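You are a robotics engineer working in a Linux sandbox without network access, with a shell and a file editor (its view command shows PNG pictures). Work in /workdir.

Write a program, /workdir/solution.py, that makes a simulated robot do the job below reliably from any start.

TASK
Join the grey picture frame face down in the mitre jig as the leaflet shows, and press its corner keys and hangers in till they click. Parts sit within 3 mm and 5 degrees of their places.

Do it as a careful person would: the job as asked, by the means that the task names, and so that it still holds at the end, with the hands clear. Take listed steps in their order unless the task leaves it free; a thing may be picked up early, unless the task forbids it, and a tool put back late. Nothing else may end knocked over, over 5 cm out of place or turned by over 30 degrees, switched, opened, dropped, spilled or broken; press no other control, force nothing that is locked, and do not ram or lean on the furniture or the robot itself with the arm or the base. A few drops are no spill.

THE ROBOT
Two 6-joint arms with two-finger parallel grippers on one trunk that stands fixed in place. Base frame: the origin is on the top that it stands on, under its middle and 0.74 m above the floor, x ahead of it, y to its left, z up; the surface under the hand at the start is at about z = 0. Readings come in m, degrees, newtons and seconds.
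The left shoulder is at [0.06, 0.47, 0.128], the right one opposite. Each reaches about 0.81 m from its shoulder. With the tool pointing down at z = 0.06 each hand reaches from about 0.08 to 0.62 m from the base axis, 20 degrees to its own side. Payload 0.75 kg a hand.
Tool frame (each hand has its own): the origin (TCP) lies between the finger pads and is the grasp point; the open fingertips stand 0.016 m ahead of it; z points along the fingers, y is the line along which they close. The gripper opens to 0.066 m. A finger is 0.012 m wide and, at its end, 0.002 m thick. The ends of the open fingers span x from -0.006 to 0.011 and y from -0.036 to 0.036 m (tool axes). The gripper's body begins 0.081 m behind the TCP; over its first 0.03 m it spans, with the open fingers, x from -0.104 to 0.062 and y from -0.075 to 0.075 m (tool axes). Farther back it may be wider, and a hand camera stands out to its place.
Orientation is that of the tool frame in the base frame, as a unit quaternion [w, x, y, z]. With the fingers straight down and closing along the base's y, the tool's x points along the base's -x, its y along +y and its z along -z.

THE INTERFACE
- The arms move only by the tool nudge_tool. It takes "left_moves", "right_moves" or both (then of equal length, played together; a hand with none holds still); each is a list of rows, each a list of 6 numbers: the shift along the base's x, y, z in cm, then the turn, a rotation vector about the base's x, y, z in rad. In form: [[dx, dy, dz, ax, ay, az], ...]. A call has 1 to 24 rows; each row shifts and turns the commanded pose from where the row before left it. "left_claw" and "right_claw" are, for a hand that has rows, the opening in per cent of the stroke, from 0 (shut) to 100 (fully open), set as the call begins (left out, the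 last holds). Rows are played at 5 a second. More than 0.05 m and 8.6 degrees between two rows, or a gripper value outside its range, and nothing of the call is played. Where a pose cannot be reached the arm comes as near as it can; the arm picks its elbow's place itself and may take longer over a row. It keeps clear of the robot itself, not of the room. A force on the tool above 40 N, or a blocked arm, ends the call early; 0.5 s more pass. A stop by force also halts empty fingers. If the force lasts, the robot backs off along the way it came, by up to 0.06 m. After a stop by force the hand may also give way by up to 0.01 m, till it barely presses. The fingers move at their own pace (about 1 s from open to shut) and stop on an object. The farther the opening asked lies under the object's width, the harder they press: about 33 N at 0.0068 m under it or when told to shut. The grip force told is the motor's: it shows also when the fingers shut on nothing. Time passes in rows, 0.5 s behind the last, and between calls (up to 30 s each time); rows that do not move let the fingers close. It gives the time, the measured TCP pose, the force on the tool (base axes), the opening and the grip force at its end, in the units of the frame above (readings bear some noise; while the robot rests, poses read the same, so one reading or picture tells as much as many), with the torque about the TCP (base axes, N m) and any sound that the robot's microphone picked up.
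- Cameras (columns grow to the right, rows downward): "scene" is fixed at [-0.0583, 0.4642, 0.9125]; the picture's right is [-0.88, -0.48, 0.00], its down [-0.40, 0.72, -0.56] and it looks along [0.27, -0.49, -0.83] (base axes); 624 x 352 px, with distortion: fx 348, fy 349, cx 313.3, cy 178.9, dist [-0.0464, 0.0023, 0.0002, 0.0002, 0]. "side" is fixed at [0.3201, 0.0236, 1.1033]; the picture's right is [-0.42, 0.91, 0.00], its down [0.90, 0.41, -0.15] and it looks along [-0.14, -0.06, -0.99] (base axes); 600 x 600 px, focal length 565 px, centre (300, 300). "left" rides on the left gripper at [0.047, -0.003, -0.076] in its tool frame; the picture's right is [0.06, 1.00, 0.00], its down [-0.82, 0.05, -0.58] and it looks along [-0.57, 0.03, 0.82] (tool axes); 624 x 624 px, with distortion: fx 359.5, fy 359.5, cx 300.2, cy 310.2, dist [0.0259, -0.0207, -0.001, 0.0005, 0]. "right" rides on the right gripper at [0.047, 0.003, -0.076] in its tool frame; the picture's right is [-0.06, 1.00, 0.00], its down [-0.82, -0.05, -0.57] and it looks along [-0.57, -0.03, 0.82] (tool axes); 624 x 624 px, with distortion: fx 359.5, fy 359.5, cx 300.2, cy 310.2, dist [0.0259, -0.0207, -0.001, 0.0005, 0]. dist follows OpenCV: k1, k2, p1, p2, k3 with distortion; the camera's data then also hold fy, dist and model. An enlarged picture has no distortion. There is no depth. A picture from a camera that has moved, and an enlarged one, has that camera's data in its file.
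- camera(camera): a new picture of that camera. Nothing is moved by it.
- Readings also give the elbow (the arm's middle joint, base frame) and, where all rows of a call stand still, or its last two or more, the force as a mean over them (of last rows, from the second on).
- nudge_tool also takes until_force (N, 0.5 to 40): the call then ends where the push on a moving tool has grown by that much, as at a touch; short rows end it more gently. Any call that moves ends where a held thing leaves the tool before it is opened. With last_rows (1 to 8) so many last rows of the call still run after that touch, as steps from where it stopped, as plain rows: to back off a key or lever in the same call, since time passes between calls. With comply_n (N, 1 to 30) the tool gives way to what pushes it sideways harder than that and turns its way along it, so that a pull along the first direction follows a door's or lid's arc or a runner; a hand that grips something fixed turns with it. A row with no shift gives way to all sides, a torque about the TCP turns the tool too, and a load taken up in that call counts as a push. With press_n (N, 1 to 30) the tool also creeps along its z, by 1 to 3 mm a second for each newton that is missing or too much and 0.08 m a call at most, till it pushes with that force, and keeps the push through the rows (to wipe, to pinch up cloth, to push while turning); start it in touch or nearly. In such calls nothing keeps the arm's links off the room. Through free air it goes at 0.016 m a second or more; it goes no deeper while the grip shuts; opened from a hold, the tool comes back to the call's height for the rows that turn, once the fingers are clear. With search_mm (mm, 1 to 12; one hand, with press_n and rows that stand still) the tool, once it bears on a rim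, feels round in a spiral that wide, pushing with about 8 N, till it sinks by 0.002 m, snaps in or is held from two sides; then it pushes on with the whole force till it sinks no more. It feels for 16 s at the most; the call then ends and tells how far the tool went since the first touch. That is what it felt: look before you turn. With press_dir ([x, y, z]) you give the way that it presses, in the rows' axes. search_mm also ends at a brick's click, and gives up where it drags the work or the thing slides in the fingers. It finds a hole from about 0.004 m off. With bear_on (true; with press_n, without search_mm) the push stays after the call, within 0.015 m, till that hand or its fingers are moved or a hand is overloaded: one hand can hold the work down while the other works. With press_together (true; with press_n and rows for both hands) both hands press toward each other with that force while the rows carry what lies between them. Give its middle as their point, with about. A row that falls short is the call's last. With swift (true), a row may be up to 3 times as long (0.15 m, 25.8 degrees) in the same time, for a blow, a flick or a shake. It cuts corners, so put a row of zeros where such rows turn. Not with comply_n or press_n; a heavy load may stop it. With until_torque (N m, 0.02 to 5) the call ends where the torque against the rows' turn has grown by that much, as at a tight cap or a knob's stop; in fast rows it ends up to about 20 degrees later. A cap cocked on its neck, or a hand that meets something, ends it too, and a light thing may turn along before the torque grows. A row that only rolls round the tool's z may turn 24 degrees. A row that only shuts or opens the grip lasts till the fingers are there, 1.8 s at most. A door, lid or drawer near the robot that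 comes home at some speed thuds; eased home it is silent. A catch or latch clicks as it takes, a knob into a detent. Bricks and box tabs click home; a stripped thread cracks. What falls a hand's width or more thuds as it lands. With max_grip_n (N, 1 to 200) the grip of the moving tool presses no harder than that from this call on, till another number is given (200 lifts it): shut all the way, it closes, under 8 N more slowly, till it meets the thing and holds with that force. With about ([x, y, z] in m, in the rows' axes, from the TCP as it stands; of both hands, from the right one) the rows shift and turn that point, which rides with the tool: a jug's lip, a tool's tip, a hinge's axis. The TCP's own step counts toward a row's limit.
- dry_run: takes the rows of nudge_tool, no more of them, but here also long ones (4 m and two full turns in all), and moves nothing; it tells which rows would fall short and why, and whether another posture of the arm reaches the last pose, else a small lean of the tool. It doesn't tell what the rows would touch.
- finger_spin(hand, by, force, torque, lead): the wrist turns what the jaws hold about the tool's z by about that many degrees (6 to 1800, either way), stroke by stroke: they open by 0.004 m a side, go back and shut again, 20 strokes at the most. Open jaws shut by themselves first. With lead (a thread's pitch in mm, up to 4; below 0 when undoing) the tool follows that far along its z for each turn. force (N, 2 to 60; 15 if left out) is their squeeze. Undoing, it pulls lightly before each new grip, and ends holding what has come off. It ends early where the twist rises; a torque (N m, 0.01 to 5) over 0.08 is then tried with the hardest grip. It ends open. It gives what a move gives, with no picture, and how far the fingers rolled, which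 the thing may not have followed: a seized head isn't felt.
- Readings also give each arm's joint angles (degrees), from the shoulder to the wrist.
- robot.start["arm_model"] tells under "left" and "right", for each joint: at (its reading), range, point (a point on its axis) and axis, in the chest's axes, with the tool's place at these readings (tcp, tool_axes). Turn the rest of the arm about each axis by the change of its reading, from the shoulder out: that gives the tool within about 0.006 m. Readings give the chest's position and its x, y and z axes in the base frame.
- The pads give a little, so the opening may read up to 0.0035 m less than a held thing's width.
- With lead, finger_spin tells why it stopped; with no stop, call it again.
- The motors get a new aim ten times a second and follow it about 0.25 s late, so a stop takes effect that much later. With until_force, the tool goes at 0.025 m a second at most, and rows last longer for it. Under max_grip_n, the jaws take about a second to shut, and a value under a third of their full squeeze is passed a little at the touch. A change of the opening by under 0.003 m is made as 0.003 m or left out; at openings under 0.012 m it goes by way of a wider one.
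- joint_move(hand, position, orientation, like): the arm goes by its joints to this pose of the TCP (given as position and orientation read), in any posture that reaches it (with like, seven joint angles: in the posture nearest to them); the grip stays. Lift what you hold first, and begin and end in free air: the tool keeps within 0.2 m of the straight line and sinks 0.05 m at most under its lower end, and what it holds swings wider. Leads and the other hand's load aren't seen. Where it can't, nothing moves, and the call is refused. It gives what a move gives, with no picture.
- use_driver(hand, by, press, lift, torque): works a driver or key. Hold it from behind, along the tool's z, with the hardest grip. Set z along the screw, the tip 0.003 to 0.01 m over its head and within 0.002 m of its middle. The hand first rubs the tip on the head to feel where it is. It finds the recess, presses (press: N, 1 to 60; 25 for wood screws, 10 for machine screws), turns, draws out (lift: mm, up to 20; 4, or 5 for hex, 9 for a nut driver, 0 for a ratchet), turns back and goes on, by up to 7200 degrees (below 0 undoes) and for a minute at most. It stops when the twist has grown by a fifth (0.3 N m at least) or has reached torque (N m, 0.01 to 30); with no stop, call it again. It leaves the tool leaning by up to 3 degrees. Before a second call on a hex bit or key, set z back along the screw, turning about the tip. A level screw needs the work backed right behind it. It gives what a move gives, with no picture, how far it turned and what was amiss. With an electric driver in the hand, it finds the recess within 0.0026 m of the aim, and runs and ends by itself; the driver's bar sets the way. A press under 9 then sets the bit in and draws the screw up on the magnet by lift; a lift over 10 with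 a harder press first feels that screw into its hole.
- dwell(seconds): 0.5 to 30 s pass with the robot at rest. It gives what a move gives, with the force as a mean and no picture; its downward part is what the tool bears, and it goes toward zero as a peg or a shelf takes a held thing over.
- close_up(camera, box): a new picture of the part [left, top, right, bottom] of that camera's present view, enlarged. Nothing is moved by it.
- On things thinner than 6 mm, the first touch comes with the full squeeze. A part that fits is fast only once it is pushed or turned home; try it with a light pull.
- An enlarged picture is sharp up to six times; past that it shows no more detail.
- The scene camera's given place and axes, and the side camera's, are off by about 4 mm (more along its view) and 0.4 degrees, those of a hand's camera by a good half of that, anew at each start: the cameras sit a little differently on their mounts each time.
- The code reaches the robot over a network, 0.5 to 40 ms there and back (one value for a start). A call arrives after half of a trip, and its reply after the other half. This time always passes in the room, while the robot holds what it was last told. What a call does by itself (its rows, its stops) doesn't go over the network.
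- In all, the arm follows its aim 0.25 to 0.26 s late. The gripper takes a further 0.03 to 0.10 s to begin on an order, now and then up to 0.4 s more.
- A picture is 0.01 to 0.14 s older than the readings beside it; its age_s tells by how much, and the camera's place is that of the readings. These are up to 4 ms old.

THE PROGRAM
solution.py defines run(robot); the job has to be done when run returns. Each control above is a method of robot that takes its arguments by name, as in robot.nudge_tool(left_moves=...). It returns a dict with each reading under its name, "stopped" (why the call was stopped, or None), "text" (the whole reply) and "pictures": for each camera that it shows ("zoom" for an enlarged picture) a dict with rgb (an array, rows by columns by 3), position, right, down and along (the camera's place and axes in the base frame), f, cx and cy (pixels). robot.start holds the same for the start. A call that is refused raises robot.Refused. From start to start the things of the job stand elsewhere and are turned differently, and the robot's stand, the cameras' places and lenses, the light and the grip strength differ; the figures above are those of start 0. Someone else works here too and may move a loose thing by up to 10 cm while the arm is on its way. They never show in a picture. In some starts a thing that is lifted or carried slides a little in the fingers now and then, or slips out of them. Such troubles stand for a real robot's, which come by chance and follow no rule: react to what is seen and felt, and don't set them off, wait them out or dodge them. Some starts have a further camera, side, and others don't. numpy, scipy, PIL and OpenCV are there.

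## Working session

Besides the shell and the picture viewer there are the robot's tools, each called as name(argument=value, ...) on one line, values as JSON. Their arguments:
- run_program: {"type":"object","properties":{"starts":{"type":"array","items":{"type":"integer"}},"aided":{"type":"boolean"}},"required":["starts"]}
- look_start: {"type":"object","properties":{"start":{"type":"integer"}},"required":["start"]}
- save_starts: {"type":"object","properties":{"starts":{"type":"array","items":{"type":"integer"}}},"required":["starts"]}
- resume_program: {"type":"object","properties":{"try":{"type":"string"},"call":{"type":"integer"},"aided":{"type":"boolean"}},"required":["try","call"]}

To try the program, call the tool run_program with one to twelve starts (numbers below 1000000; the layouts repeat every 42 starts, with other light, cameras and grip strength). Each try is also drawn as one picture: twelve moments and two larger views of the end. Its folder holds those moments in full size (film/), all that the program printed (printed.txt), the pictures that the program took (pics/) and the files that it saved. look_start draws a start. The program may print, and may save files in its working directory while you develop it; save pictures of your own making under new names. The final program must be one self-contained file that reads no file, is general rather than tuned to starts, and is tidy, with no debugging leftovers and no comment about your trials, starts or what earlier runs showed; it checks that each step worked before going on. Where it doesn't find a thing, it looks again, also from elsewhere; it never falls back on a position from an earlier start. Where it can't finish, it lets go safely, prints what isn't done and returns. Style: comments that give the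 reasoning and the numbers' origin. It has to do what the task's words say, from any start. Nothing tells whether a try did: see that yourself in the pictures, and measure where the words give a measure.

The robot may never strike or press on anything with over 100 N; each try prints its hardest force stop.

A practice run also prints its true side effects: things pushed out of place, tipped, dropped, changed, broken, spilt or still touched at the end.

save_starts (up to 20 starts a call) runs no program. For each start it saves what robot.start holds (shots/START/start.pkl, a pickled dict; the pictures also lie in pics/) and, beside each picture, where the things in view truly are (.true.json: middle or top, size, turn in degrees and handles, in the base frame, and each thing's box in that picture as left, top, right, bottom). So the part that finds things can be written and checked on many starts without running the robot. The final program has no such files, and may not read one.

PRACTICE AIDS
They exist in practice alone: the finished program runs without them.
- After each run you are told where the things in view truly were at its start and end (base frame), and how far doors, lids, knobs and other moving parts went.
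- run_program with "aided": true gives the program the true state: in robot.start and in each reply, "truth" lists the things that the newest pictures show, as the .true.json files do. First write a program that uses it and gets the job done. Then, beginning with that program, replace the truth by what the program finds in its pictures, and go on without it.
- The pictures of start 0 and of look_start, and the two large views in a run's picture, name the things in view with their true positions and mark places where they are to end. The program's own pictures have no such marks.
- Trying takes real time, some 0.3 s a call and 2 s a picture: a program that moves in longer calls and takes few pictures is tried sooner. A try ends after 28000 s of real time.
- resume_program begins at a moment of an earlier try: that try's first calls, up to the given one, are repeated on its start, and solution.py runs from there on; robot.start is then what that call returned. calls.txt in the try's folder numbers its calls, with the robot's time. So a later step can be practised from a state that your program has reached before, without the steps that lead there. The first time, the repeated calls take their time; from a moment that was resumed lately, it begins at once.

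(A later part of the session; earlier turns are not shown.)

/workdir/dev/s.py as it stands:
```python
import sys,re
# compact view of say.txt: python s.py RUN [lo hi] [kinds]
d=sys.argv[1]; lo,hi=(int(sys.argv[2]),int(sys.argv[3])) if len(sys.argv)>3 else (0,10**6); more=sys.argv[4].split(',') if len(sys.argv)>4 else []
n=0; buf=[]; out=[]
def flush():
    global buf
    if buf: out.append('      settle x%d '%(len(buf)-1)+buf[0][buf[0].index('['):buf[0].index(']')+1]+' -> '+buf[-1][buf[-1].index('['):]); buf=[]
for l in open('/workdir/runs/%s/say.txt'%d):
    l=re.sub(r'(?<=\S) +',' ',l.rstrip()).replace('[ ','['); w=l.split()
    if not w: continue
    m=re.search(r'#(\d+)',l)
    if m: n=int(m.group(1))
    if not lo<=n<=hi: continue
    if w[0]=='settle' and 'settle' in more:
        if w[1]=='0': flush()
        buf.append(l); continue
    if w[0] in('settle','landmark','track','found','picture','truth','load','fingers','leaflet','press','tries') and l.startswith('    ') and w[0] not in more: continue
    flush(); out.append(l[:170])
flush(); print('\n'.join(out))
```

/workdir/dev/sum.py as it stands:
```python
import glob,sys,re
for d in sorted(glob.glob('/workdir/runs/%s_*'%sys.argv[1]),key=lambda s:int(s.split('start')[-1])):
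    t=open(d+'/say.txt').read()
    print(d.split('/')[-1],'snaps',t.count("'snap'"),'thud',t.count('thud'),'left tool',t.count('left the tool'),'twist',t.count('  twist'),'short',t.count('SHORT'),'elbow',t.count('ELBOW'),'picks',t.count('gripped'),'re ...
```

resume_program(try="030_start33", call=127, aided=true)

```text
start 33: the program ran to its end; ended at 923 s after 369 calls; force stops 1, the hardest at 40 N; side effects: none; picture: runs/031_start33/film.png
truly, at the start (base frame, m): plain long moulding middle [0.303, 0.243, 0.016], turned 7.0 degrees; plain short moulding middle [0.307, 0.411, 0.015], turned 29.0 degrees; drilled long moulding middle [0.296, 0.303, 0.016], turned 7.0 degrees; drilled short moulding middle [0.31, 0.184, 0.016], turned 7.0 degrees; corner key middle [0.265, -0.25, 0.017], turned 11.0 degrees; corner key middle [0.297, -0.412, 0.012], turned -155.0 degrees; corner key middle [0.332, -0.294, 0.015], turned 79.0 degrees; corner key middle [0.349, -0.418, 0.012], turned -97.0 degrees; bridge hanger middle [0.397, -0.283, 0.011], turned 23.0 degrees; bridge hanger middle [0.435, -0.21, 0.005], turned -84.0 degrees; mitre jig middle [0.29, -0.03, 0.014], turned -90.0 degrees; moulding board middle [0.3, 0.273, 0.003], turned -83.0 degrees; fittings board middle [0.31, -0.31, 0.009], turned -90.0 degrees; joining leaflet middle [0.577, -0.05, 0.133], turned -91.0 degrees
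truly, at the end (base frame, m): plain long moulding middle [0.214, -0.029, 0.024], turned -90.0 degrees; plain short moulding middle [0.291, -0.134, 0.024], turned 0.0 degrees; drilled long moulding middle [0.367, -0.028, 0.024], turned 91.0 degrees; drilled short moulding middle [0.289, 0.078, 0.024], turned -180.0 degrees; corner key middle [0.225, -0.125, 0.034], turned 0.0 degrees; corner key middle [0.356, 0.069, 0.034], turned 179.0 degrees; corner key middle [0.223, 0.068, 0.034], turned -91.0 degrees; corner key middle [0.358, -0.124, 0.034], turned 90.0 degrees; bridge hanger middle [0.37, -0.028, 0.035], turned 91.0 degrees; bridge hanger middle [0.289, 0.081, 0.035], turned 0.0 degrees; fittings board middle [0.31, -0.31, 0.009], turned -90.0 degrees; moulding board middle [0.3, 0.273, 0.003], turned -83.0 degrees; lantern plinth middle [0.55, -0.476, 0.012], turned -110.0 degrees
Setback: the moulding is not where it was
Setback: the moulding is not where it was
Setback: the right arm was stopped in row 4 (right hand): the force on the tool passed its limit at 40 N (the readings are from after the stop); the commanded pose is now the measured one
The frame is joined; all keys and hangers are in.
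```

```bash
cd /workdir; python dev/s.py 031_start33 0 130 | cut -c1-220 | head -120
```

```text
  REFOUND hanger [-0.5 5.3 4.3 88.2 7.0 2.0] 1.05 1.38
== stage #21 t=271 wall 59 ['drilled long moulding']
  hunt moulding [294.5 -113.2 20.8] 2
  FORGET moulding [367.9 -24.8 35.3] 0.63/0.07/0.95 False
  hunt moulding [266.7 -121.6 18.0] 1
  pick moulding [368.4 -38.7 34.9] cost 4.9 1 4 0
  FORGET moulding [368.4 -38.7 34.9] 0.48/0.42/0.71 False
TROUBLE the moulding is not where it was
== stage #30 t=301 wall 89 ['drilled long moulding']
  hunt moulding [367.5 -30.5 26.6] 5
  pick moulding [368.6 -32.3 25.0] cost 1.4 1 3 0
== stage #36 t=326 wall 108 ['plain long moulding']
  pick moulding [210.6 -31.8 17.0] cost 22.1 0 34 0
== stage #40 t=339 wall 119 ['drilled short moulding']
  hunt moulding [263.5 -135.5 24.9] 1
  hunt moulding [269.6 -112.5 32.7] 1
  hunt moulding [294.3 -104.2 21.6] 1
  pick moulding [293.8 73.3 25.4] cost 4.2 0 24 0
== stage #52 t=375 wall 148 ['plain short moulding']
  hunt moulding [200.0 450.0 0.0] 0
  hunt moulding [380.0 450.0 0.0] 0
  FORGET corner key [625.4 575.6 19.1] 0.34/0.36/0.44 True
  FORGET corner key [434.5 579.1 17.9] 0.20/0.08/1.00 True
  hunt moulding [200.0 300.0 0.0] 0
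  hunt moulding [380.0 300.0 0.0] 0
  hunt moulding [380.0 150.0 0.0] 0
  hunt moulding [200.0 -0.0 0.0] 0
  hunt moulding [284.7 -119.9 3.3] 1
    flip 1.56 0.80/0.56 261 vs 0.65/0.35 216
    flip 1.50 0.76/0.36 214 vs 0.72/0.39 254
  pick moulding [286.1 -106.3 31.5] cost 12.3 1 50 0
    flip 1.52 0.84/0.69 124 vs 0.83/0.69 126
  pick moulding [290.3 -101.9 26.5] cost 11.4 1 50 0
    flip 1.53 0.85/0.43 123 vs 0.85/0.42 122
  gripped 19.1
  to rest [122.3 -247.5 24.0] [-35.2 -35.2 84.9] hand z [-0.7 0.3 -0.7] x -0.2
  FORGET moulding [128.8 -248.6 16.4] 0.53/0.35/0.67 False
TROUBLE the moulding is not where it was
== stage #94 t=492 wall 281 ['plain short moulding']
  hunt moulding [133.9 -250.7 7.7] 2
  pick moulding [137.0 -254.6 10.0] cost 0.4 1 4 0
    flip 0.52 0.86/0.87 214 vs 0.88/0.85 126
  pick moulding [136.4 -254.9 11.0] cost -0.6 1 4 0
    flip 0.94 0.82/0.82 207 vs 0.85/0.80 125
  gripped 27.1
  to plain short moulding [289.7 -136.1 34.0] [0.0 0.0 -0.8] hand z [0.0 0.0 -1.0] x -0.0
  laid [0.9 0.4 0.3]
  released True [289.8 -135.1 24.6]
== stage #119 t=528 wall 324 ['near right corner key', 'far right corner key', 'far left corner key', 'near left corner key']
  pick corner key [264.2 -250.0 16.8] cost 0.3 1 14 0
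  pick corner key [264.3 -249.8 16.5] cost -0.7 1 14 0
  REFOUND corner key [-0.2 -0.3 1.4 -0.6 3.0 0.4] 1.25 1.36
  gripped 13.0
  to near right corner key [203.8 -144.9 34.0] [0.0 0.0 -0.7] hand z [-0.0 0.0 -1.0] x -0.0
```

View /workdir/runs/031_start33/film.png

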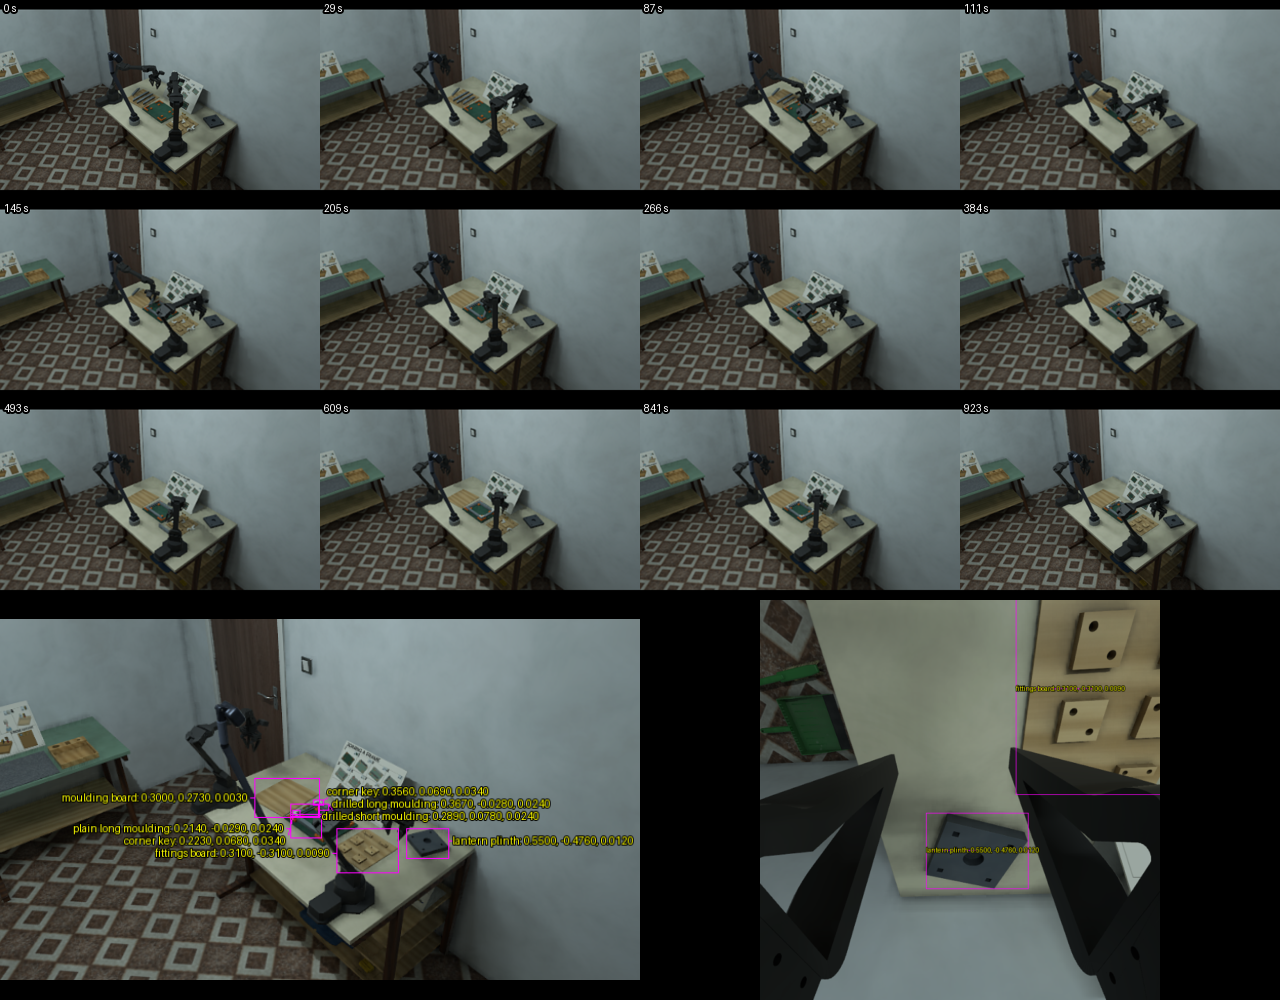

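run_program(starts=[36,37,38,39,40,41,0,1,3,6], aided=true)

```text
start 36: the program ran to its end; ended at 766 s after 216 calls; force stops 0; side effects: none; picture: runs/032_start36/film.png
truly, at the start (base frame, m): plain long moulding middle [0.325, 0.244, 0.016], turned 1.0 degrees; plain short moulding middle [0.35, 0.364, 0.016], turned 167.0 degrees; drilled long moulding middle [0.213, 0.295, 0.016], turned 3.0 degrees; drilled short moulding middle [0.326, 0.184, 0.016], turned 1.0 degrees; corner key middle [0.362, -0.41, 0.012], turned -169.0 degrees; corner key middle [0.265, -0.309, 0.015], turned -1.0 degrees; corner key middle [0.296, -0.212, 0.012], turned 4.0 degrees; corner key middle [0.376, -0.347, 0.015], turned 134.0 degrees; bridge hanger middle [0.255, -0.393, 0.011], turned -19.0 degrees; bridge hanger middle [0.355, -0.27, 0.011], turned 56.0 degrees; mitre jig middle [0.29, -0.03, 0.014], turned -90.0 degrees; fittings board middle [0.31, -0.31, 0.009], turned -90.0 degrees; joining leaflet middle [0.585, -0.055, 0.133], turned -90.0 degrees; moulding board middle [0.324, 0.274, 0.003], turned -89.0 degrees; lantern plinth middle [0.597, -0.491, 0.012], turned -88.0 degrees
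truly, at the end (base frame, m): plain long moulding middle [0.159, 0.252, 0.01], turned 91.0 degrees; plain short moulding middle [0.35, 0.364, 0.016], turned 167.0 degrees; drilled long moulding middle [0.366, -0.029, 0.024], turned 90.0 degrees; drilled short moulding middle [0.326, 0.184, 0.016], turned 1.0 degrees; corner key middle [0.362, -0.41, 0.012], turned -169.0 degrees; corner key middle [0.265, -0.309, 0.015], turned -1.0 degrees; corner key middle [0.296, -0.212, 0.012], turned 4.0 degrees; corner key middle [0.376, -0.347, 0.015], turned 134.0 degrees; bridge hanger middle [0.255, -0.393, 0.011], turned -19.0 degrees; bridge hanger middle [0.355, -0.27, 0.011], turned 56.0 degrees; fittings board middle [0.31, -0.31, 0.009], turned -90.0 degrees; moulding board middle [0.324, 0.274, 0.003], turned -89.0 degrees; lantern plinth middle [0.597, -0.491, 0.012], turned -88.0 degrees
Setback: the moulding has slipped out
Setback: the moulding is not where it was
Setback: no hand can take the moulding as it lies
Setback: no hand can take the moulding as it lies
Setback: no hand can take the moulding as it lies
Setback: no hand can take the moulding as it lies
Setback: no hand can take the moulding as it lies
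Setback: no hand can take the moulding as it lies
Setback: no hand can take the moulding as it lies
Setback: no hand can take the moulding as it lies
Setback: no hand can take the moulding as it lies
Setback: no hand can take the moulding as it lies
Setback: the fingers did not close on the moulding
Setback: the moulding is not where it was
Setback: no hand can take the moulding as it lies
Not done: plain long moulding, drilled short moulding, plain short moulding, near right corner key, far right corner key, far left corner key, near left corner key, far hanger, left hanger

start 37: the program ran to its end; ended at 642 s after 414 calls; force stops 1, the hardest at 40 N; side effects: none; picture: runs/032_start37/film.png
truly, at the start (base frame, m): plain long moulding middle [0.289, 0.259, 0.016], turned -12.0 degrees; plain short moulding middle [0.383, 0.392, 0.016], turned -173.0 degrees; drilled long moulding middle [0.302, 0.317, 0.016], turned -12.0 degrees; drilled short moulding middle [0.277, 0.2, 0.016], turned -12.0 degrees; corner key middle [0.242, -0.306, 0.016], turned -11.0 degrees; corner key middle [0.265, -0.372, 0.015], turned -44.0 degrees; corner key middle [0.344, -0.215, 0.012], turned 161.0 degrees; corner key middle [0.399, -0.314, 0.015], turned 82.0 degrees; bridge hanger middle [0.316, -0.313, 0.011], turned -25.0 degrees; bridge hanger middle [0.38, -0.369, 0.018], turned -93.0 degrees; mitre jig middle [0.29, -0.03, 0.014], turned -90.0 degrees; joining leaflet middle [0.56, -0.094, 0.133], turned -89.0 degrees; fittings board middle [0.302, -0.324, 0.009], turned -93.0 degrees; moulding board middle [0.295, 0.288, 0.003], turned -102.0 degrees; lantern plinth middle [0.571, -0.484, 0.012], turned -64.0 degrees
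truly, at the end (base frame, m): plain long moulding middle [0.214, -0.031, 0.024], turned -90.0 degrees; plain short moulding middle [0.29, -0.136, 0.024], turned 0.0 degrees; drilled long moulding middle [0.367, -0.031, 0.024], turned 90.0 degrees; drilled short moulding middle [0.291, 0.075, 0.024], turned -180.0 degrees; corner key middle [0.357, 0.066, 0.034], turned -179.0 degrees; corner key middle [0.224, -0.127, 0.034], turned -1.0 degrees; corner key middle [0.224, 0.066, 0.034], turned -89.0 degrees; corner key middle [0.357, -0.127, 0.034], turned 91.0 degrees; bridge hanger middle [0.291, 0.078, 0.035], turned 1.0 degrees; bridge hanger middle [0.37, -0.031, 0.035], turned -89.0 degrees; fittings board middle [0.302, -0.324, 0.009], turned -93.0 degrees; moulding board middle [0.295, 0.288, 0.003], turned -102.0 degrees; lantern plinth middle [0.571, -0.484, 0.012], turned -64.0 degrees
The frame is joined; all keys and hangers are in.

start 38: the program ran to its end; ended at 590 s after 379 calls; force stops 0; side effects: none; picture: runs/032_start38/film.png
truly, at the start (base frame, m): plain long moulding middle [0.304, 0.243, 0.016], turned 6.0 degrees; plain short moulding middle [0.291, 0.362, 0.016], turned 6.0 degrees; drilled long moulding middle [0.298, 0.302, 0.016], turned 6.0 degrees; drilled short moulding middle [0.31, 0.183, 0.016], turned 6.0 degrees; corner key middle [0.195, -0.199, 0.012], turned -175.0 degrees; corner key middle [0.382, -0.277, 0.015], turned 10.0 degrees; corner key middle [0.264, -0.206, 0.012], turned 5.0 degrees; corner key middle [0.248, -0.41, 0.012], turned -162.0 degrees; bridge hanger middle [0.213, -0.292, 0.011], turned 142.0 degrees; bridge hanger middle [0.432, -0.39, 0.01], turned 52.0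 degrees; mitre jig middle [0.29, -0.03, 0.014], turned -90.0 degrees; fittings board middle [0.31, -0.31, 0.009], turned -90.0 degrees; joining leaflet middle [0.573, -0.074, 0.133], turned -94.0 degrees; moulding board middle [0.301, 0.272, 0.003], turned -84.0 degrees; lantern plinth middle [0.548, -0.475, 0.012], turned -85.0 degrees
truly, at the end (base frame, m): plain long moulding middle [0.214, -0.03, 0.024], turned -90.0 degrees; plain short moulding middle [0.29, -0.136, 0.024], turned 0.0 degrees; drilled long moulding middle [0.366, -0.03, 0.024], turned 90.0 degrees; drilled short moulding middle [0.289, 0.075, 0.024], turned -180.0 degrees; corner key middle [0.356, 0.066, 0.034], turned -179.0 degrees; corner key middle [0.223, 0.066, 0.034], turned -91.0 degrees; corner key middle [0.224, -0.127, 0.034], turned 1.0 degrees; corner key middle [0.357, -0.127, 0.034], turned 90.0 degrees; bridge hanger middle [0.289, 0.078, 0.035], turned 1.0 degrees; bridge hanger middle [0.369, -0.03, 0.035], turned 91.0 degrees; fittings board middle [0.31, -0.31, 0.009], turned -90.0 degrees; moulding board middle [0.301, 0.272, 0.003], turned -84.0 degrees; lantern plinth middle [0.548, -0.475, 0.012], turned -85.0 degrees
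The frame is joined; all keys and hangers are in.

start 39: the program ran to its end; ended at 685 s after 393 calls; force stops 0; side effects: none; picture: runs/032_start39/film.png
truly, at the start (base frame, m): plain long moulding middle [0.303, 0.356, 0.016], turned -7.0 degrees; plain short moulding middle [0.387, 0.489, 0.016], turned -7.0 degrees; drilled long moulding middle [0.31, 0.415, 0.016], turned -7.0 degrees; drilled short moulding middle [0.295, 0.296, 0.016], turned -7.0 degrees; corner key middle [0.182, -0.171, 0.009], turned 168.0 degrees; corner key middle [0.439, -0.22, 0.009], turned -79.0 degrees; corner key middle [0.254, -0.294, 0.015], turned -178.0 degrees; corner key middle [0.353, -0.239, 0.016], turned -31.0 degrees; bridge hanger middle [0.317, -0.114, 0.011], turned -3.0 degrees; bridge hanger middle [0.398, -0.115, 0.011], turned -166.0 degrees; fittings board middle [0.31, -0.21, 0.009], turned -90.0 degrees; mitre jig middle [0.29, 0.07, 0.014], turned -90.0 degrees; joining leaflet middle [0.573, 0.095, 0.133], turned -91.0 degrees; moulding board middle [0.306, 0.386, 0.003], turned -97.0 degrees; lantern plinth middle [0.568, -0.378, 0.012], turned -89.0 degrees
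truly, at the end (base frame, m): plain long moulding middle [0.214, 0.07, 0.024], turned -90.0 degrees; plain short moulding middle [0.29, -0.036, 0.024], turned 0.0 degrees; drilled long moulding middle [0.366, 0.069, 0.024], turned 90.0 degrees; drilled short moulding middle [0.289, 0.175, 0.024], turned 180.0 degrees; corner key middle [0.223, 0.166, 0.034], turned -91.0 degrees; corner key middle [0.356, -0.027, 0.035], turned 91.0 degrees; corner key middle [0.356, 0.166, 0.034], turned 179.0 degrees; corner key middle [0.223, -0.027, 0.035], turned 1.0 degrees; bridge hanger middle [0.289, 0.178, 0.035], turned 1.0 degrees; bridge hanger middle [0.369, 0.069, 0.035], turned 90.0 degrees; moulding board middle [0.306, 0.386, 0.003], turned -97.0 degrees; fittings board middle [0.308, -0.21, 0.009], turned -89.0 degrees; lantern plinth middle [0.568, -0.378, 0.012], turned -89.0 degrees
Setback: the left arm was stopped in row 6 (left hand): the held thing left the tool; the commanded pose is now the measured one
Setback: the fingers did not close on the hanger
Setback: the fingers did not close on the hanger
The frame is joined; all keys and hangers are in.

start 40: the program ran to its end; ended at 565 s after 349 calls; force stops 0; side effects: none; picture: runs/032_start40/film.png
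truly, at the start (base frame, m): plain long moulding middle [0.309, 0.352, 0.016], turned -1.0 degrees; plain short moulding middle [0.372, 0.494, 0.016], turned 156.0 degrees; drilled long moulding middle [0.311, 0.412, 0.016], turned -1.0 degrees; drilled short moulding middle [0.308, 0.292, 0.016], turned -1.0 degrees; corner key middle [0.252, -0.33, 0.009], turned -82.0 degrees; corner key middle [0.238, -0.247, 0.017], turned -90.0 degrees; corner key middle [0.275, -0.198, 0.015], turned 88.0 degrees; corner key middle [0.405, -0.321, 0.012], turned -78.0 degrees; bridge hanger middle [0.311, -0.095, 0.005], turned -2.0 degrees; bridge hanger middle [0.213, -0.185, 0.011], turned -46.0 degrees; fittings board middle [0.31, -0.21, 0.009], turned -90.0 degrees; mitre jig middle [0.29, 0.07, 0.014], turned -90.0 degrees; moulding board middle [0.31, 0.382, 0.003], turned -91.0 degrees; joining leaflet middle [0.58, 0.124, 0.133], turned -89.0 degrees; lantern plinth middle [0.595, -0.369, 0.012], turned -97.0 degrees
truly, at the end (base frame, m): plain long moulding middle [0.214, 0.07, 0.024], turned -90.0 degrees; plain short moulding middle [0.291, -0.036, 0.024], turned 0.0 degrees; drilled long moulding middle [0.366, 0.07, 0.024], turned 90.0 degrees; drilled short moulding middle [0.29, 0.176, 0.024], turned -180.0 degrees; corner key middle [0.357, 0.166, 0.034], turned 179.0 degrees; corner key middle [0.224, -0.027, 0.034], turned 0.0 degrees; corner key middle [0.224, 0.166, 0.034], turned -91.0 degrees; corner key middle [0.357, -0.027, 0.034], turned 91.0 degrees; bridge hanger middle [0.369, 0.07, 0.035], turned 90.0 degrees; bridge hanger middle [0.29, 0.179, 0.035], turned 1.0 degrees; moulding board middle [0.31, 0.382, 0.003], turned -91.0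 degrees; fittings board middle [0.309, -0.211, 0.009], turned -90.0 degrees; lantern plinth middle [0.595, -0.369, 0.012], turned -97.0 degrees
Setback: the corner key does not lie as it seemed
The frame is joined; all keys and hangers are in.

start 41: the program ran to its end; ended at 559 s after 365 calls; force stops 0; side effects: none; picture: runs/032_start41/film.png
truly, at the start (base frame, m): plain long moulding middle [0.306, 0.237, 0.016], turned -4.0 degrees; plain short moulding middle [0.259, 0.404, 0.015], turned -163.0 degrees; drilled long moulding middle [0.31, 0.296, 0.016], turned -4.0 degrees; drilled short moulding middle [0.302, 0.177, 0.016], turned -4.0 degrees; corner key middle [0.363, -0.32, 0.015], turned 120.0 degrees; corner key middle [0.221, -0.257, 0.015], turned 142.0 degrees; corner key middle [0.361, -0.219, 0.015], turned -162.0 degrees; corner key middle [0.423, -0.414, 0.009], turned -87.0 degrees; bridge hanger middle [0.317, -0.393, 0.011], turned -72.0 degrees; bridge hanger middle [0.362, -0.412, 0.009], turned 53.0 degrees; mitre jig middle [0.29, -0.03, 0.014], turned -90.0 degrees; joining leaflet middle [0.578, -0.029, 0.133], turned -90.0 degrees; fittings board middle [0.324, -0.303, 0.009], turned -95.0 degrees; moulding board middle [0.308, 0.266, 0.003], turned -94.0 degrees
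truly, at the end (base frame, m): plain long moulding middle [0.214, -0.03, 0.024], turned -90.0 degrees; plain short moulding middle [0.291, -0.136, 0.024], turned 0.0 degrees; drilled long moulding middle [0.367, -0.03, 0.024], turned 90.0 degrees; drilled short moulding middle [0.291, 0.076, 0.024], turned -180.0 degrees; corner key middle [0.357, -0.127, 0.035], turned 91.0 degrees; corner key middle [0.224, -0.127, 0.034], turned 1.0 degrees; corner key middle [0.357, 0.066, 0.034], turned -179.0 degrees; corner key middle [0.224, 0.066, 0.035], turned -91.0 degrees; bridge hanger middle [0.291, 0.079, 0.035], turned 2.0 degrees; bridge hanger middle [0.37, -0.03, 0.035], turned 90.0 degrees; fittings board middle [0.323, -0.303, 0.009], turned -95.0 degrees; moulding board middle [0.308, 0.266, 0.003], turned -94.0 degrees; lantern plinth middle [0.597, -0.533, 0.012], turned -82.0 degrees
Setback: the corner key is not where it was
The frame is joined; all keys and hangers are in.

start 0: the program ran to its end; ended at 542 s after 339 calls; force stops 0; side effects: none; picture: runs/032_start0/film.png
truly, at the start (base frame, m): plain long moulding middle [0.298, 0.246, 0.016], turned -4.0 degrees; plain short moulding middle [0.306, 0.365, 0.016], turned -4.0 degrees; drilled long moulding middle [0.302, 0.306, 0.016], turned -4.0 degrees; drilled short moulding middle [0.293, 0.186, 0.016], turned -4.0 degrees; corner key middle [0.242, -0.395, 0.015], turned 167.0 degrees; corner key middle [0.445, -0.232, 0.009], turned -101.0 degrees; corner key middle [0.3, -0.234, 0.017], turned 79.0 degrees; corner key middle [0.407, -0.399, 0.012], turned 143.0 degrees; bridge hanger middle [0.109, -0.221, 0.005], turned -110.0 degrees; bridge hanger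 middle [0.324, -0.394, 0.011], turned 27.0 degrees; mitre jig middle [0.29, -0.03, 0.014], turned -90.0 degrees; lantern plinth middle [0.577, -0.508, 0.012], turned -77.0 degrees; fittings board middle [0.31, -0.31, 0.009], turned -90.0 degrees; joining leaflet middle [0.585, -0.044, 0.133], turned -90.0 degrees; moulding board middle [0.3, 0.276, 0.003], turned -94.0 degrees
truly, at the end (base frame, m): plain long moulding middle [0.214, -0.029, 0.024], turned -90.0 degrees; plain short moulding middle [0.29, -0.136, 0.024], turned 0.0 degrees; drilled long moulding middle [0.366, -0.03, 0.024], turned 90.0 degrees; drilled short moulding middle [0.291, 0.076, 0.024], turned 180.0 degrees; corner key middle [0.357, -0.127, 0.034], turned 89.0 degrees; corner key middle [0.224, 0.067, 0.035], turned -91.0 degrees; corner key middle [0.224, -0.126, 0.035], turned -1.0 degrees; corner key middle [0.357, 0.067, 0.034], turned 179.0 degrees; bridge hanger middle [0.369, -0.03, 0.035], turned 90.0 degrees; bridge hanger middle [0.291, 0.079, 0.035], turned -180.0 degrees; fittings board middle [0.31, -0.31, 0.009], turned -90.0 degrees; moulding board middle [0.3, 0.276, 0.003], turned -94.0 degrees; lantern plinth middle [0.577, -0.508, 0.012], turned -77.0 degrees
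Setback: the corner key is not where it was
Setback: the corner key is not where it was
The frame is joined; all keys and hangers are in.

start 1: the program ran to its end; ended at 637 s after 368 calls; force stops 0; side effects: none; picture: runs/032_start1/film.png
truly, at the start (base frame, m): plain long moulding middle [0.315, 0.367, 0.016], turned 6.0 degrees; plain short moulding middle [0.361, 0.503, 0.016], turned -159.0 degrees; drilled long moulding middle [0.309, 0.427, 0.016], turned 6.0 degrees; drilled short moulding middle [0.321, 0.307, 0.016], turned 6.0 degrees; corner key middle [0.27, -0.334, 0.009], turned 106.0 degrees; corner key middle [0.181, -0.123, 0.012], turned -108.0 degrees; corner key middle [0.255, -0.227, 0.017], turned 180.0 degrees; corner key middle [0.36, -0.331, 0.009], turned 140.0 degrees; bridge hanger middle [0.349, -0.21, 0.011], turned 103.0 degrees; bridge hanger middle [0.427, -0.314, 0.007], turned 83.0 degrees; fittings board middle [0.31, -0.21, 0.009], turned -90.0 degrees; mitre jig middle [0.29, 0.07, 0.014], turned -90.0 degrees; moulding board middle [0.312, 0.397, 0.003], turned -84.0 degrees; joining leaflet middle [0.563, 0.024, 0.133], turned -87.0 degrees; lantern plinth middle [0.564, -0.382, 0.012], turned -64.0 degrees
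truly, at the end (base frame, m): plain long moulding middle [0.214, 0.07, 0.024], turned -90.0 degrees; plain short moulding middle [0.291, -0.036, 0.024], turned 0.0 degrees; drilled long moulding middle [0.367, 0.07, 0.024], turned 90.0 degrees; drilled short moulding middle [0.291, 0.175, 0.024], turned -180.0 degrees; corner key middle [0.357, 0.166, 0.035], turned 179.0 degrees; corner key middle [0.357, -0.027, 0.035], turned 91.0 degrees; corner key middle [0.224, -0.026, 0.035], turned -1.0 degrees; corner key middle [0.224, 0.167, 0.034], turned -91.0 degrees; bridge hanger middle [0.291, 0.178, 0.035], turned 1.0 degrees; bridge hanger middle [0.37, 0.07, 0.035], turned 89.0 degrees; moulding board middle [0.312, 0.397, 0.003], turned -84.0 degrees; fittings board middle [0.31, -0.21, 0.009], turned -90.0 degrees; lantern plinth middle [0.564, -0.382, 0.012], turned -64.0 degrees
The frame is joined; all keys and hangers are in.

start 3: the program ran to its end; ended at 561 s after 361 calls; force stops 0; side effects: none; picture: runs/032_start3/film.png
truly, at the start (base frame, m): plain long moulding middle [0.411, 0.206, 0.016], turned -172.0 degrees; plain short moulding middle [0.344, 0.361, 0.016], turned 16.0 degrees; drilled long moulding middle [0.289, 0.27, 0.016], turned 11.0 degrees; drilled short moulding middle [0.366, 0.14, 0.016], turned 6.0 degrees; corner key middle [0.202, -0.342, 0.017], turned 157.0 degrees; corner key middle [0.252, -0.448, 0.015], turned -130.0 degrees; corner key middle [0.317, -0.293, 0.017], turned 24.0 degrees; corner key middle [0.432, -0.291, 0.009], turned -161.0 degrees; bridge hanger middle [0.353, -0.425, 0.011], turned -104.0 degrees; bridge hanger middle [0.41, -0.36, 0.011], turned -71.0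 degrees; mitre jig middle [0.29, -0.08, 0.014], turned -90.0 degrees; fittings board middle [0.304, -0.372, 0.009], turned -84.0 degrees; joining leaflet middle [0.575, -0.08, 0.133], turned -90.0 degrees; moulding board middle [0.295, 0.24, 0.003], turned -79.0 degrees; lantern plinth middle [0.54, -0.531, 0.012], turned -62.0 degrees
truly, at the end (base frame, m): plain long moulding middle [0.214, -0.081, 0.024], turned -90.0 degrees; plain short moulding middle [0.29, -0.186, 0.024], turned 0.0 degrees; drilled long moulding middle [0.366, -0.081, 0.024], turned 90.0 degrees; drilled short moulding middle [0.289, 0.025, 0.024], turned 180.0 degrees; corner key middle [0.223, 0.016, 0.035], turned -90.0 degrees; corner key middle [0.224, -0.177, 0.034], turned -1.0 degrees; corner key middle [0.357, -0.177, 0.034], turned 91.0 degrees; corner key middle [0.356, 0.016, 0.034], turned -179.0 degrees; bridge hanger middle [0.369, -0.081, 0.035], turned 91.0 degrees; bridge hanger middle [0.289, 0.028, 0.035], turned 0.0 degrees; fittings board middle [0.302, -0.375, 0.009], turned -84.0 degrees; lantern plinth middle [0.54, -0.531, 0.012], turned -62.0 degrees; moulding board middle [0.295, 0.24, 0.003], turned -79.0 degrees
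The frame is joined; all keys and hangers are in.

start 6: the program ran to its end; ended at 565 s after 350 calls; force stops 0; side effects: none; picture: runs/032_start6/film.png
truly, at the start (base frame, m): plain long moulding middle [0.305, 0.263, 0.016], turned -7.0 degrees; plain short moulding middle [0.324, 0.408, 0.016], turned -3.0 degrees; drilled long moulding middle [0.312, 0.322, 0.016], turned -7.0 degrees; drilled short moulding middle [0.297, 0.203, 0.016], turned -7.0 degrees; corner key middle [0.45, -0.237, 0.009], turned 46.0 degrees; corner key middle [0.403, -0.42, 0.012], turned -46.0 degrees; corner key middle [0.238, -0.303, 0.016], turned -82.0 degrees; corner key middle [0.393, -0.31, 0.015], turned -115.0 degrees; bridge hanger middle [0.323, -0.204, 0.009], turned -25.0 degrees; bridge hanger middle [0.254, -0.41, 0.009], turned -47.0 degrees; mitre jig middle [0.29, -0.03, 0.014], turned -90.0 degrees; fittings board middle [0.31, -0.31, 0.009], turned -90.0 degrees; moulding board middle [0.309, 0.292, 0.003], turned -97.0 degrees; joining leaflet middle [0.575, -0.03, 0.133], turned -90.0 degrees
truly, at the end (base frame, m): plain long moulding middle [0.214, -0.03, 0.024], turned -90.0 degrees; plain short moulding middle [0.29, -0.136, 0.024], turned 0.0 degrees; drilled long moulding middle [0.366, -0.03, 0.024], turned 90.0 degrees; drilled short moulding middle [0.29, 0.076, 0.024], turned 180.0 degrees; corner key middle [0.357, -0.127, 0.034], turned 91.0 degrees; corner key middle [0.356, 0.066, 0.034], turned -179.0 degrees; corner key middle [0.223, 0.067, 0.035], turned -91.0 degrees; corner key middle [0.224, -0.127, 0.034], turned 0.0 degrees; bridge hanger middle [0.369, -0.03, 0.035], turned 91.0 degrees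; bridge hanger middle [0.29, 0.079, 0.035], turned 179.0 degrees; fittings board middle [0.31, -0.31, 0.009], turned -90.0 degrees; moulding board middle [0.309, 0.292, 0.003], turned -97.0 degrees; lantern plinth middle [0.561, -0.534, 0.012], turned -98.0 degrees
The frame is joined; all keys and hangers are in.
```

```bash
cd /workdir; cp -r src src_032; python dev/sum.py 032; python dev/s.py 032_start36 | cut -c1-200 | head -150
```

```text
032_start0 snaps 6 thud 0 left tool 0 twist 0 short 0 elbow 0 picks 12 rest 2 press 0 hunt 2 looks 91 force 0
032_start1 snaps 6 thud 0 left tool 0 twist 0 short 0 elbow 0 picks 12 rest 2 press 2 hunt 5 looks 100 force 0
032_start3 snaps 6 thud 0 left tool 0 twist 0 short 0 elbow 0 picks 13 rest 3 press 1 hunt 0 looks 96 force 0
032_start6 snaps 6 thud 0 left tool 0 twist 0 short 0 elbow 0 picks 11 rest 1 press 3 hunt 0 looks 90 force 0
032_start36 snaps 0 thud 0 left tool 0 twist 0 short 0 elbow 0 picks 4 rest 1 press 0 hunt 18 looks 70 force 0
032_start37 snaps 6 thud 0 left tool 0 twist 0 short 0 elbow 0 picks 13 rest 3 press 4 hunt 2 looks 108 force 1
032_start38 snaps 6 thud 0 left tool 0 twist 0 short 0 elbow 0 picks 12 rest 2 press 2 hunt 2 looks 97 force 0
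032_start39 snaps 6 thud 0 left tool 2 twist 0 short 0 elbow 0 picks 15 rest 2 press 0 hunt 3 looks 103 force 0
032_start40 snaps 6 thud 0 left tool 0 twist 0 short 0 elbow 0 picks 12 rest 2 press 2 hunt 1 looks 97 force 0
032_start41 snaps 6 thud 0 left tool 0 twist 0 short 0 elbow 0 picks 12 rest 2 press 2 hunt 1 looks 98 force 0
== stage #18 t=29 wall 105 ['drilled long moulding']
  hunt moulding [248.0 297.4 11.5] 4
  pick moulding [219.6 297.3 17.4] cost 1.0 0 6 0
  pick moulding [217.9 296.6 16.5] cost -0.0 0 6 0
  gripped 27.2
  to drilled long moulding [368.9 -29.7 34.0] [0.0 0.0 89.5] hand z [-0.0 -0.3 -1.0] x 0.3
  laid [0.5 1.5 0.4]
  released True [369.4 -31.3 25.4]
== stage #44 t=90 wall 174 ['plain long moulding']
  pick moulding [331.4 243.9 15.7] cost 0.5 0 4 0
  pick moulding [331.7 242.8 15.8] cost -0.5 0 4 0
  gripped 27.2
  to plain long moulding [217.4 -29.5 34.0] [-0.0 -0.0 -90.6] hand z [-0.0 0.0 -1.0] x 0.0
TROUBLE the moulding has slipped out
== stage #57 t=113 wall 207 ['plain long moulding']
  hunt moulding [217.6 -29.5 10.0] 4
  hunt moulding [218.1 297.9 16.0] 3
  hunt moulding [329.5 244.0 15.5] 1
  hunt moulding [200.0 450.0 0.0] 0
  FORGET hanger [255.2 -392.9 11.2] 0.66/0.00/0.40 True
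  FORGET corner key [653.2 -606.2 6.7] 0.41/-0.03/1.00 False
    flip -0.52 0.49/0.49 340 vs 0.59/0.53 303
  REFOUND corner key [4.6 63.4 -22.0 -19.3 -25.7 -106.1] 1.07 1.32
    flip 0.19 0.47/0.38 297 vs 0.59/0.33 333
  pick moulding [292.1 576.0 16.1] cost 10.4 0 52 0
    flip 0.77 0.83/0.86 134 vs 0.58/0.80 261
  pick moulding [271.9 575.7 8.2] cost 9.5 0 52 0
    flip 0.48 0.86/0.78 144 vs 0.84/0.78 213
  gripped 19.0
  to rest [128.8 232.3 24.0] [-35.2 -35.2 84.9] hand z [-0.7 -0.0 -0.7] x 0.0
  released False [140.2 241.6 8.3]
== stage #92 t=231 wall 393 ['plain long moulding']
  pick moulding [140.2 241.6 8.3] cost 15.4 0 76 1
  pick moulding [136.2 247.9 1.4] cost 28.5 0 64 0
  FORGET moulding [136.2 247.9 1.4] 0.42/0.53/0.76 False
TROUBLE the moulding is not where it was
== stage #99 t=246 wall 413 ['plain long moulding']
  pick moulding [137.7 259.8 1.5] cost inf 0 0 0
TROUBLE no hand can take the moulding as it lies
== stage #99 t=246 wall 414 ['plain long moulding']
  hunt moulding [137.7 259.8 1.5] 3
    flip 0.36 0.67/0.37 297 vs 0.48/0.44 477
  FORGET corner key [654.7 148.7 10.0] 0.48/-0.01/1.00 True
    flip 1.85 0.79/0.38 298 vs 0.61/0.18 402
  pick moulding [154.4 251.9 2.5] cost inf 0 0 0
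TROUBLE no hand can take the moulding as it lies
== stage #107 t=272 wall 443 ['plain long moulding']
  hunt moulding [154.4 251.9 2.5] 2
    flip -0.05 0.52/0.89 414 vs 0.49/0.89 532
    flip 1.34 0.55/0.55 220 vs 0.41/0.34 385
  REFOUND corner key [-8.7 4.8 2.2 -5.1 -11.0 1.5] 0.94 1.28
  pick moulding [153.1 255.3 1.6] cost inf 0 0 0
TROUBLE no hand can take the moulding as it lies
== stage #113 t=294 wall 474 ['plain long moulding']
  hunt moulding [153.1 255.3 1.6] 3
    flip 1.38 0.85/0.45 283 vs 0.48/0.44 466
    flip 2.18 0.86/0.50 270 vs 0.68/0.49 259
  pick moulding [155.8 264.2 1.9] cost inf 0 0 0
TROUBLE no hand can take the moulding as it lies
== stage #122 t=346 wall 538 ['plain long moulding']
  hunt moulding [155.8 264.2 1.9] 4
    flip 0.12 0.63/0.90 332 vs 0.58/0.89 385
    flip 0.53 0.62/0.50 166 vs 0.44/0.53 261
  pick moulding [153.4 253.0 0.9] cost inf 0 0 0
TROUBLE no hand can take the moulding as it lies
== stage #132 t=389 wall 592 ['plain long moulding']
  hunt moulding [153.4 253.0 0.9] 6
    flip -0.71 0.60/0.05 311 vs 0.41/0.38 509
    flip 2.90 0.83/0.44 310 vs 0.59/0.14 420
  REFOUND corner key [-22.4 3.2 0.0 -5.4 -12.9 -3.4] 1.01 1.27
  pick moulding [155.8 257.0 -1.0] cost inf 0 0 0
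TROUBLE no hand can take the moulding as it lies
== stage #139 t=412 wall 627 ['plain long moulding']
  hunt moulding [138.1 267.9 31.4] 5
    flip 1.35 0.85/0.45 281 vs 0.49/0.44 465
    flip 2.16 0.88/0.50 273 vs 0.69/0.50 263
  pick moulding [156.5 264.4 2.0] cost inf 0 0 0
TROUBLE no hand can take the moulding as it lies
== stage #148 t=470 wall 711 ['plain long moulding']
  hunt moulding [156.5 264.4 2.0] 7
    flip -0.03 0.53/0.89 391 vs 0.49/0.88 532
    flip -0.44 0.68/0.16 252 vs 0.42/0.53 268
  pick moulding [153.5 253.0 1.5] cost inf 0 0 0
TROUBLE no hand can take the moulding as it lies
== stage #160 t=518 wall 760 ['plain long moulding']
  hunt moulding [153.5 253.0 1.5] 7
    flip -1.65 0.60/0.05 311 vs 0.52/0.47 509
    flip 3.76 0.83/0.43 312 vs 0.60/0.15 422
  pick moulding [156.0 256.8 -1.0] cost inf 0 0 0
TROUBLE no hand can take the moulding as it lies
== stage #167 t=540 wall 790 ['plain long moulding']
  hunt moulding [138.3 267.9 31.1] 8
  hunt moulding [151.5 256.6 17.3] 8
  hunt moulding [152.7 256.1 5.8] 7
    flip 1.29 0.85/0.45 284 vs 0.50/0.45 467
    flip 4.86 0.88/0.50 270 vs 0.51/-0.01 288
  pick moulding [156.5 263.6 1.9] cost inf 0 0 0
TROUBLE no hand can take the moulding as it lies
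== stage #182 t=624 wall 898 ['plain long moulding']
  hunt moulding [156.5 263.6 1.9] 7
    flip 1.11 0.70/0.04 311 vs 0.47/0.03 480
  FORGET moulding [153.5 256.1 1.2] 0.70/0.04/1.00 True
  pick moulding [149.7 260.5 19.3] cost 12.9 0 76 0
  FORGET corner key [372.5 -346.5 16.4] 0.71/-0.38/0.46 True
    flip 0.41 0.77/0.46 134 vs 0.59/0.47 202
  pick moulding [152.5 264.5 14.5] cost 11.9 0 76 0
    flip 0.16 0.69/0.69 131 vs 0.72/0.76 122
  gripped 0.0
TROUBLE the fingers did not close on the moulding
== stage #206 t=716 wall 1001 ['plain long moulding']
  pick moulding [151.3 263.8 14.0] cost 13.6 0 62 0
    flip -0.16 0.56/0.36 225 vs 0.59/0.42 222
  FORGET moulding [151.3 263.8 14.0] 0.59/0.42/0.71 False
TROUBLE the moulding is not where it was
== stage #209 t=720 wall 1024 ['plain long moulding']
  hunt moulding [153.5 256.1 1.2] 12
    flip 1.17 0.83/0.45 293 vs 0.51/0.45 478
    flip 2.42 0.81/0.44 312 vs 0.41/0.52 417
  pick moulding [170.6 255.9 -0.3] cost inf 0 0 0
TROUBLE no hand can take the moulding as it lies
```

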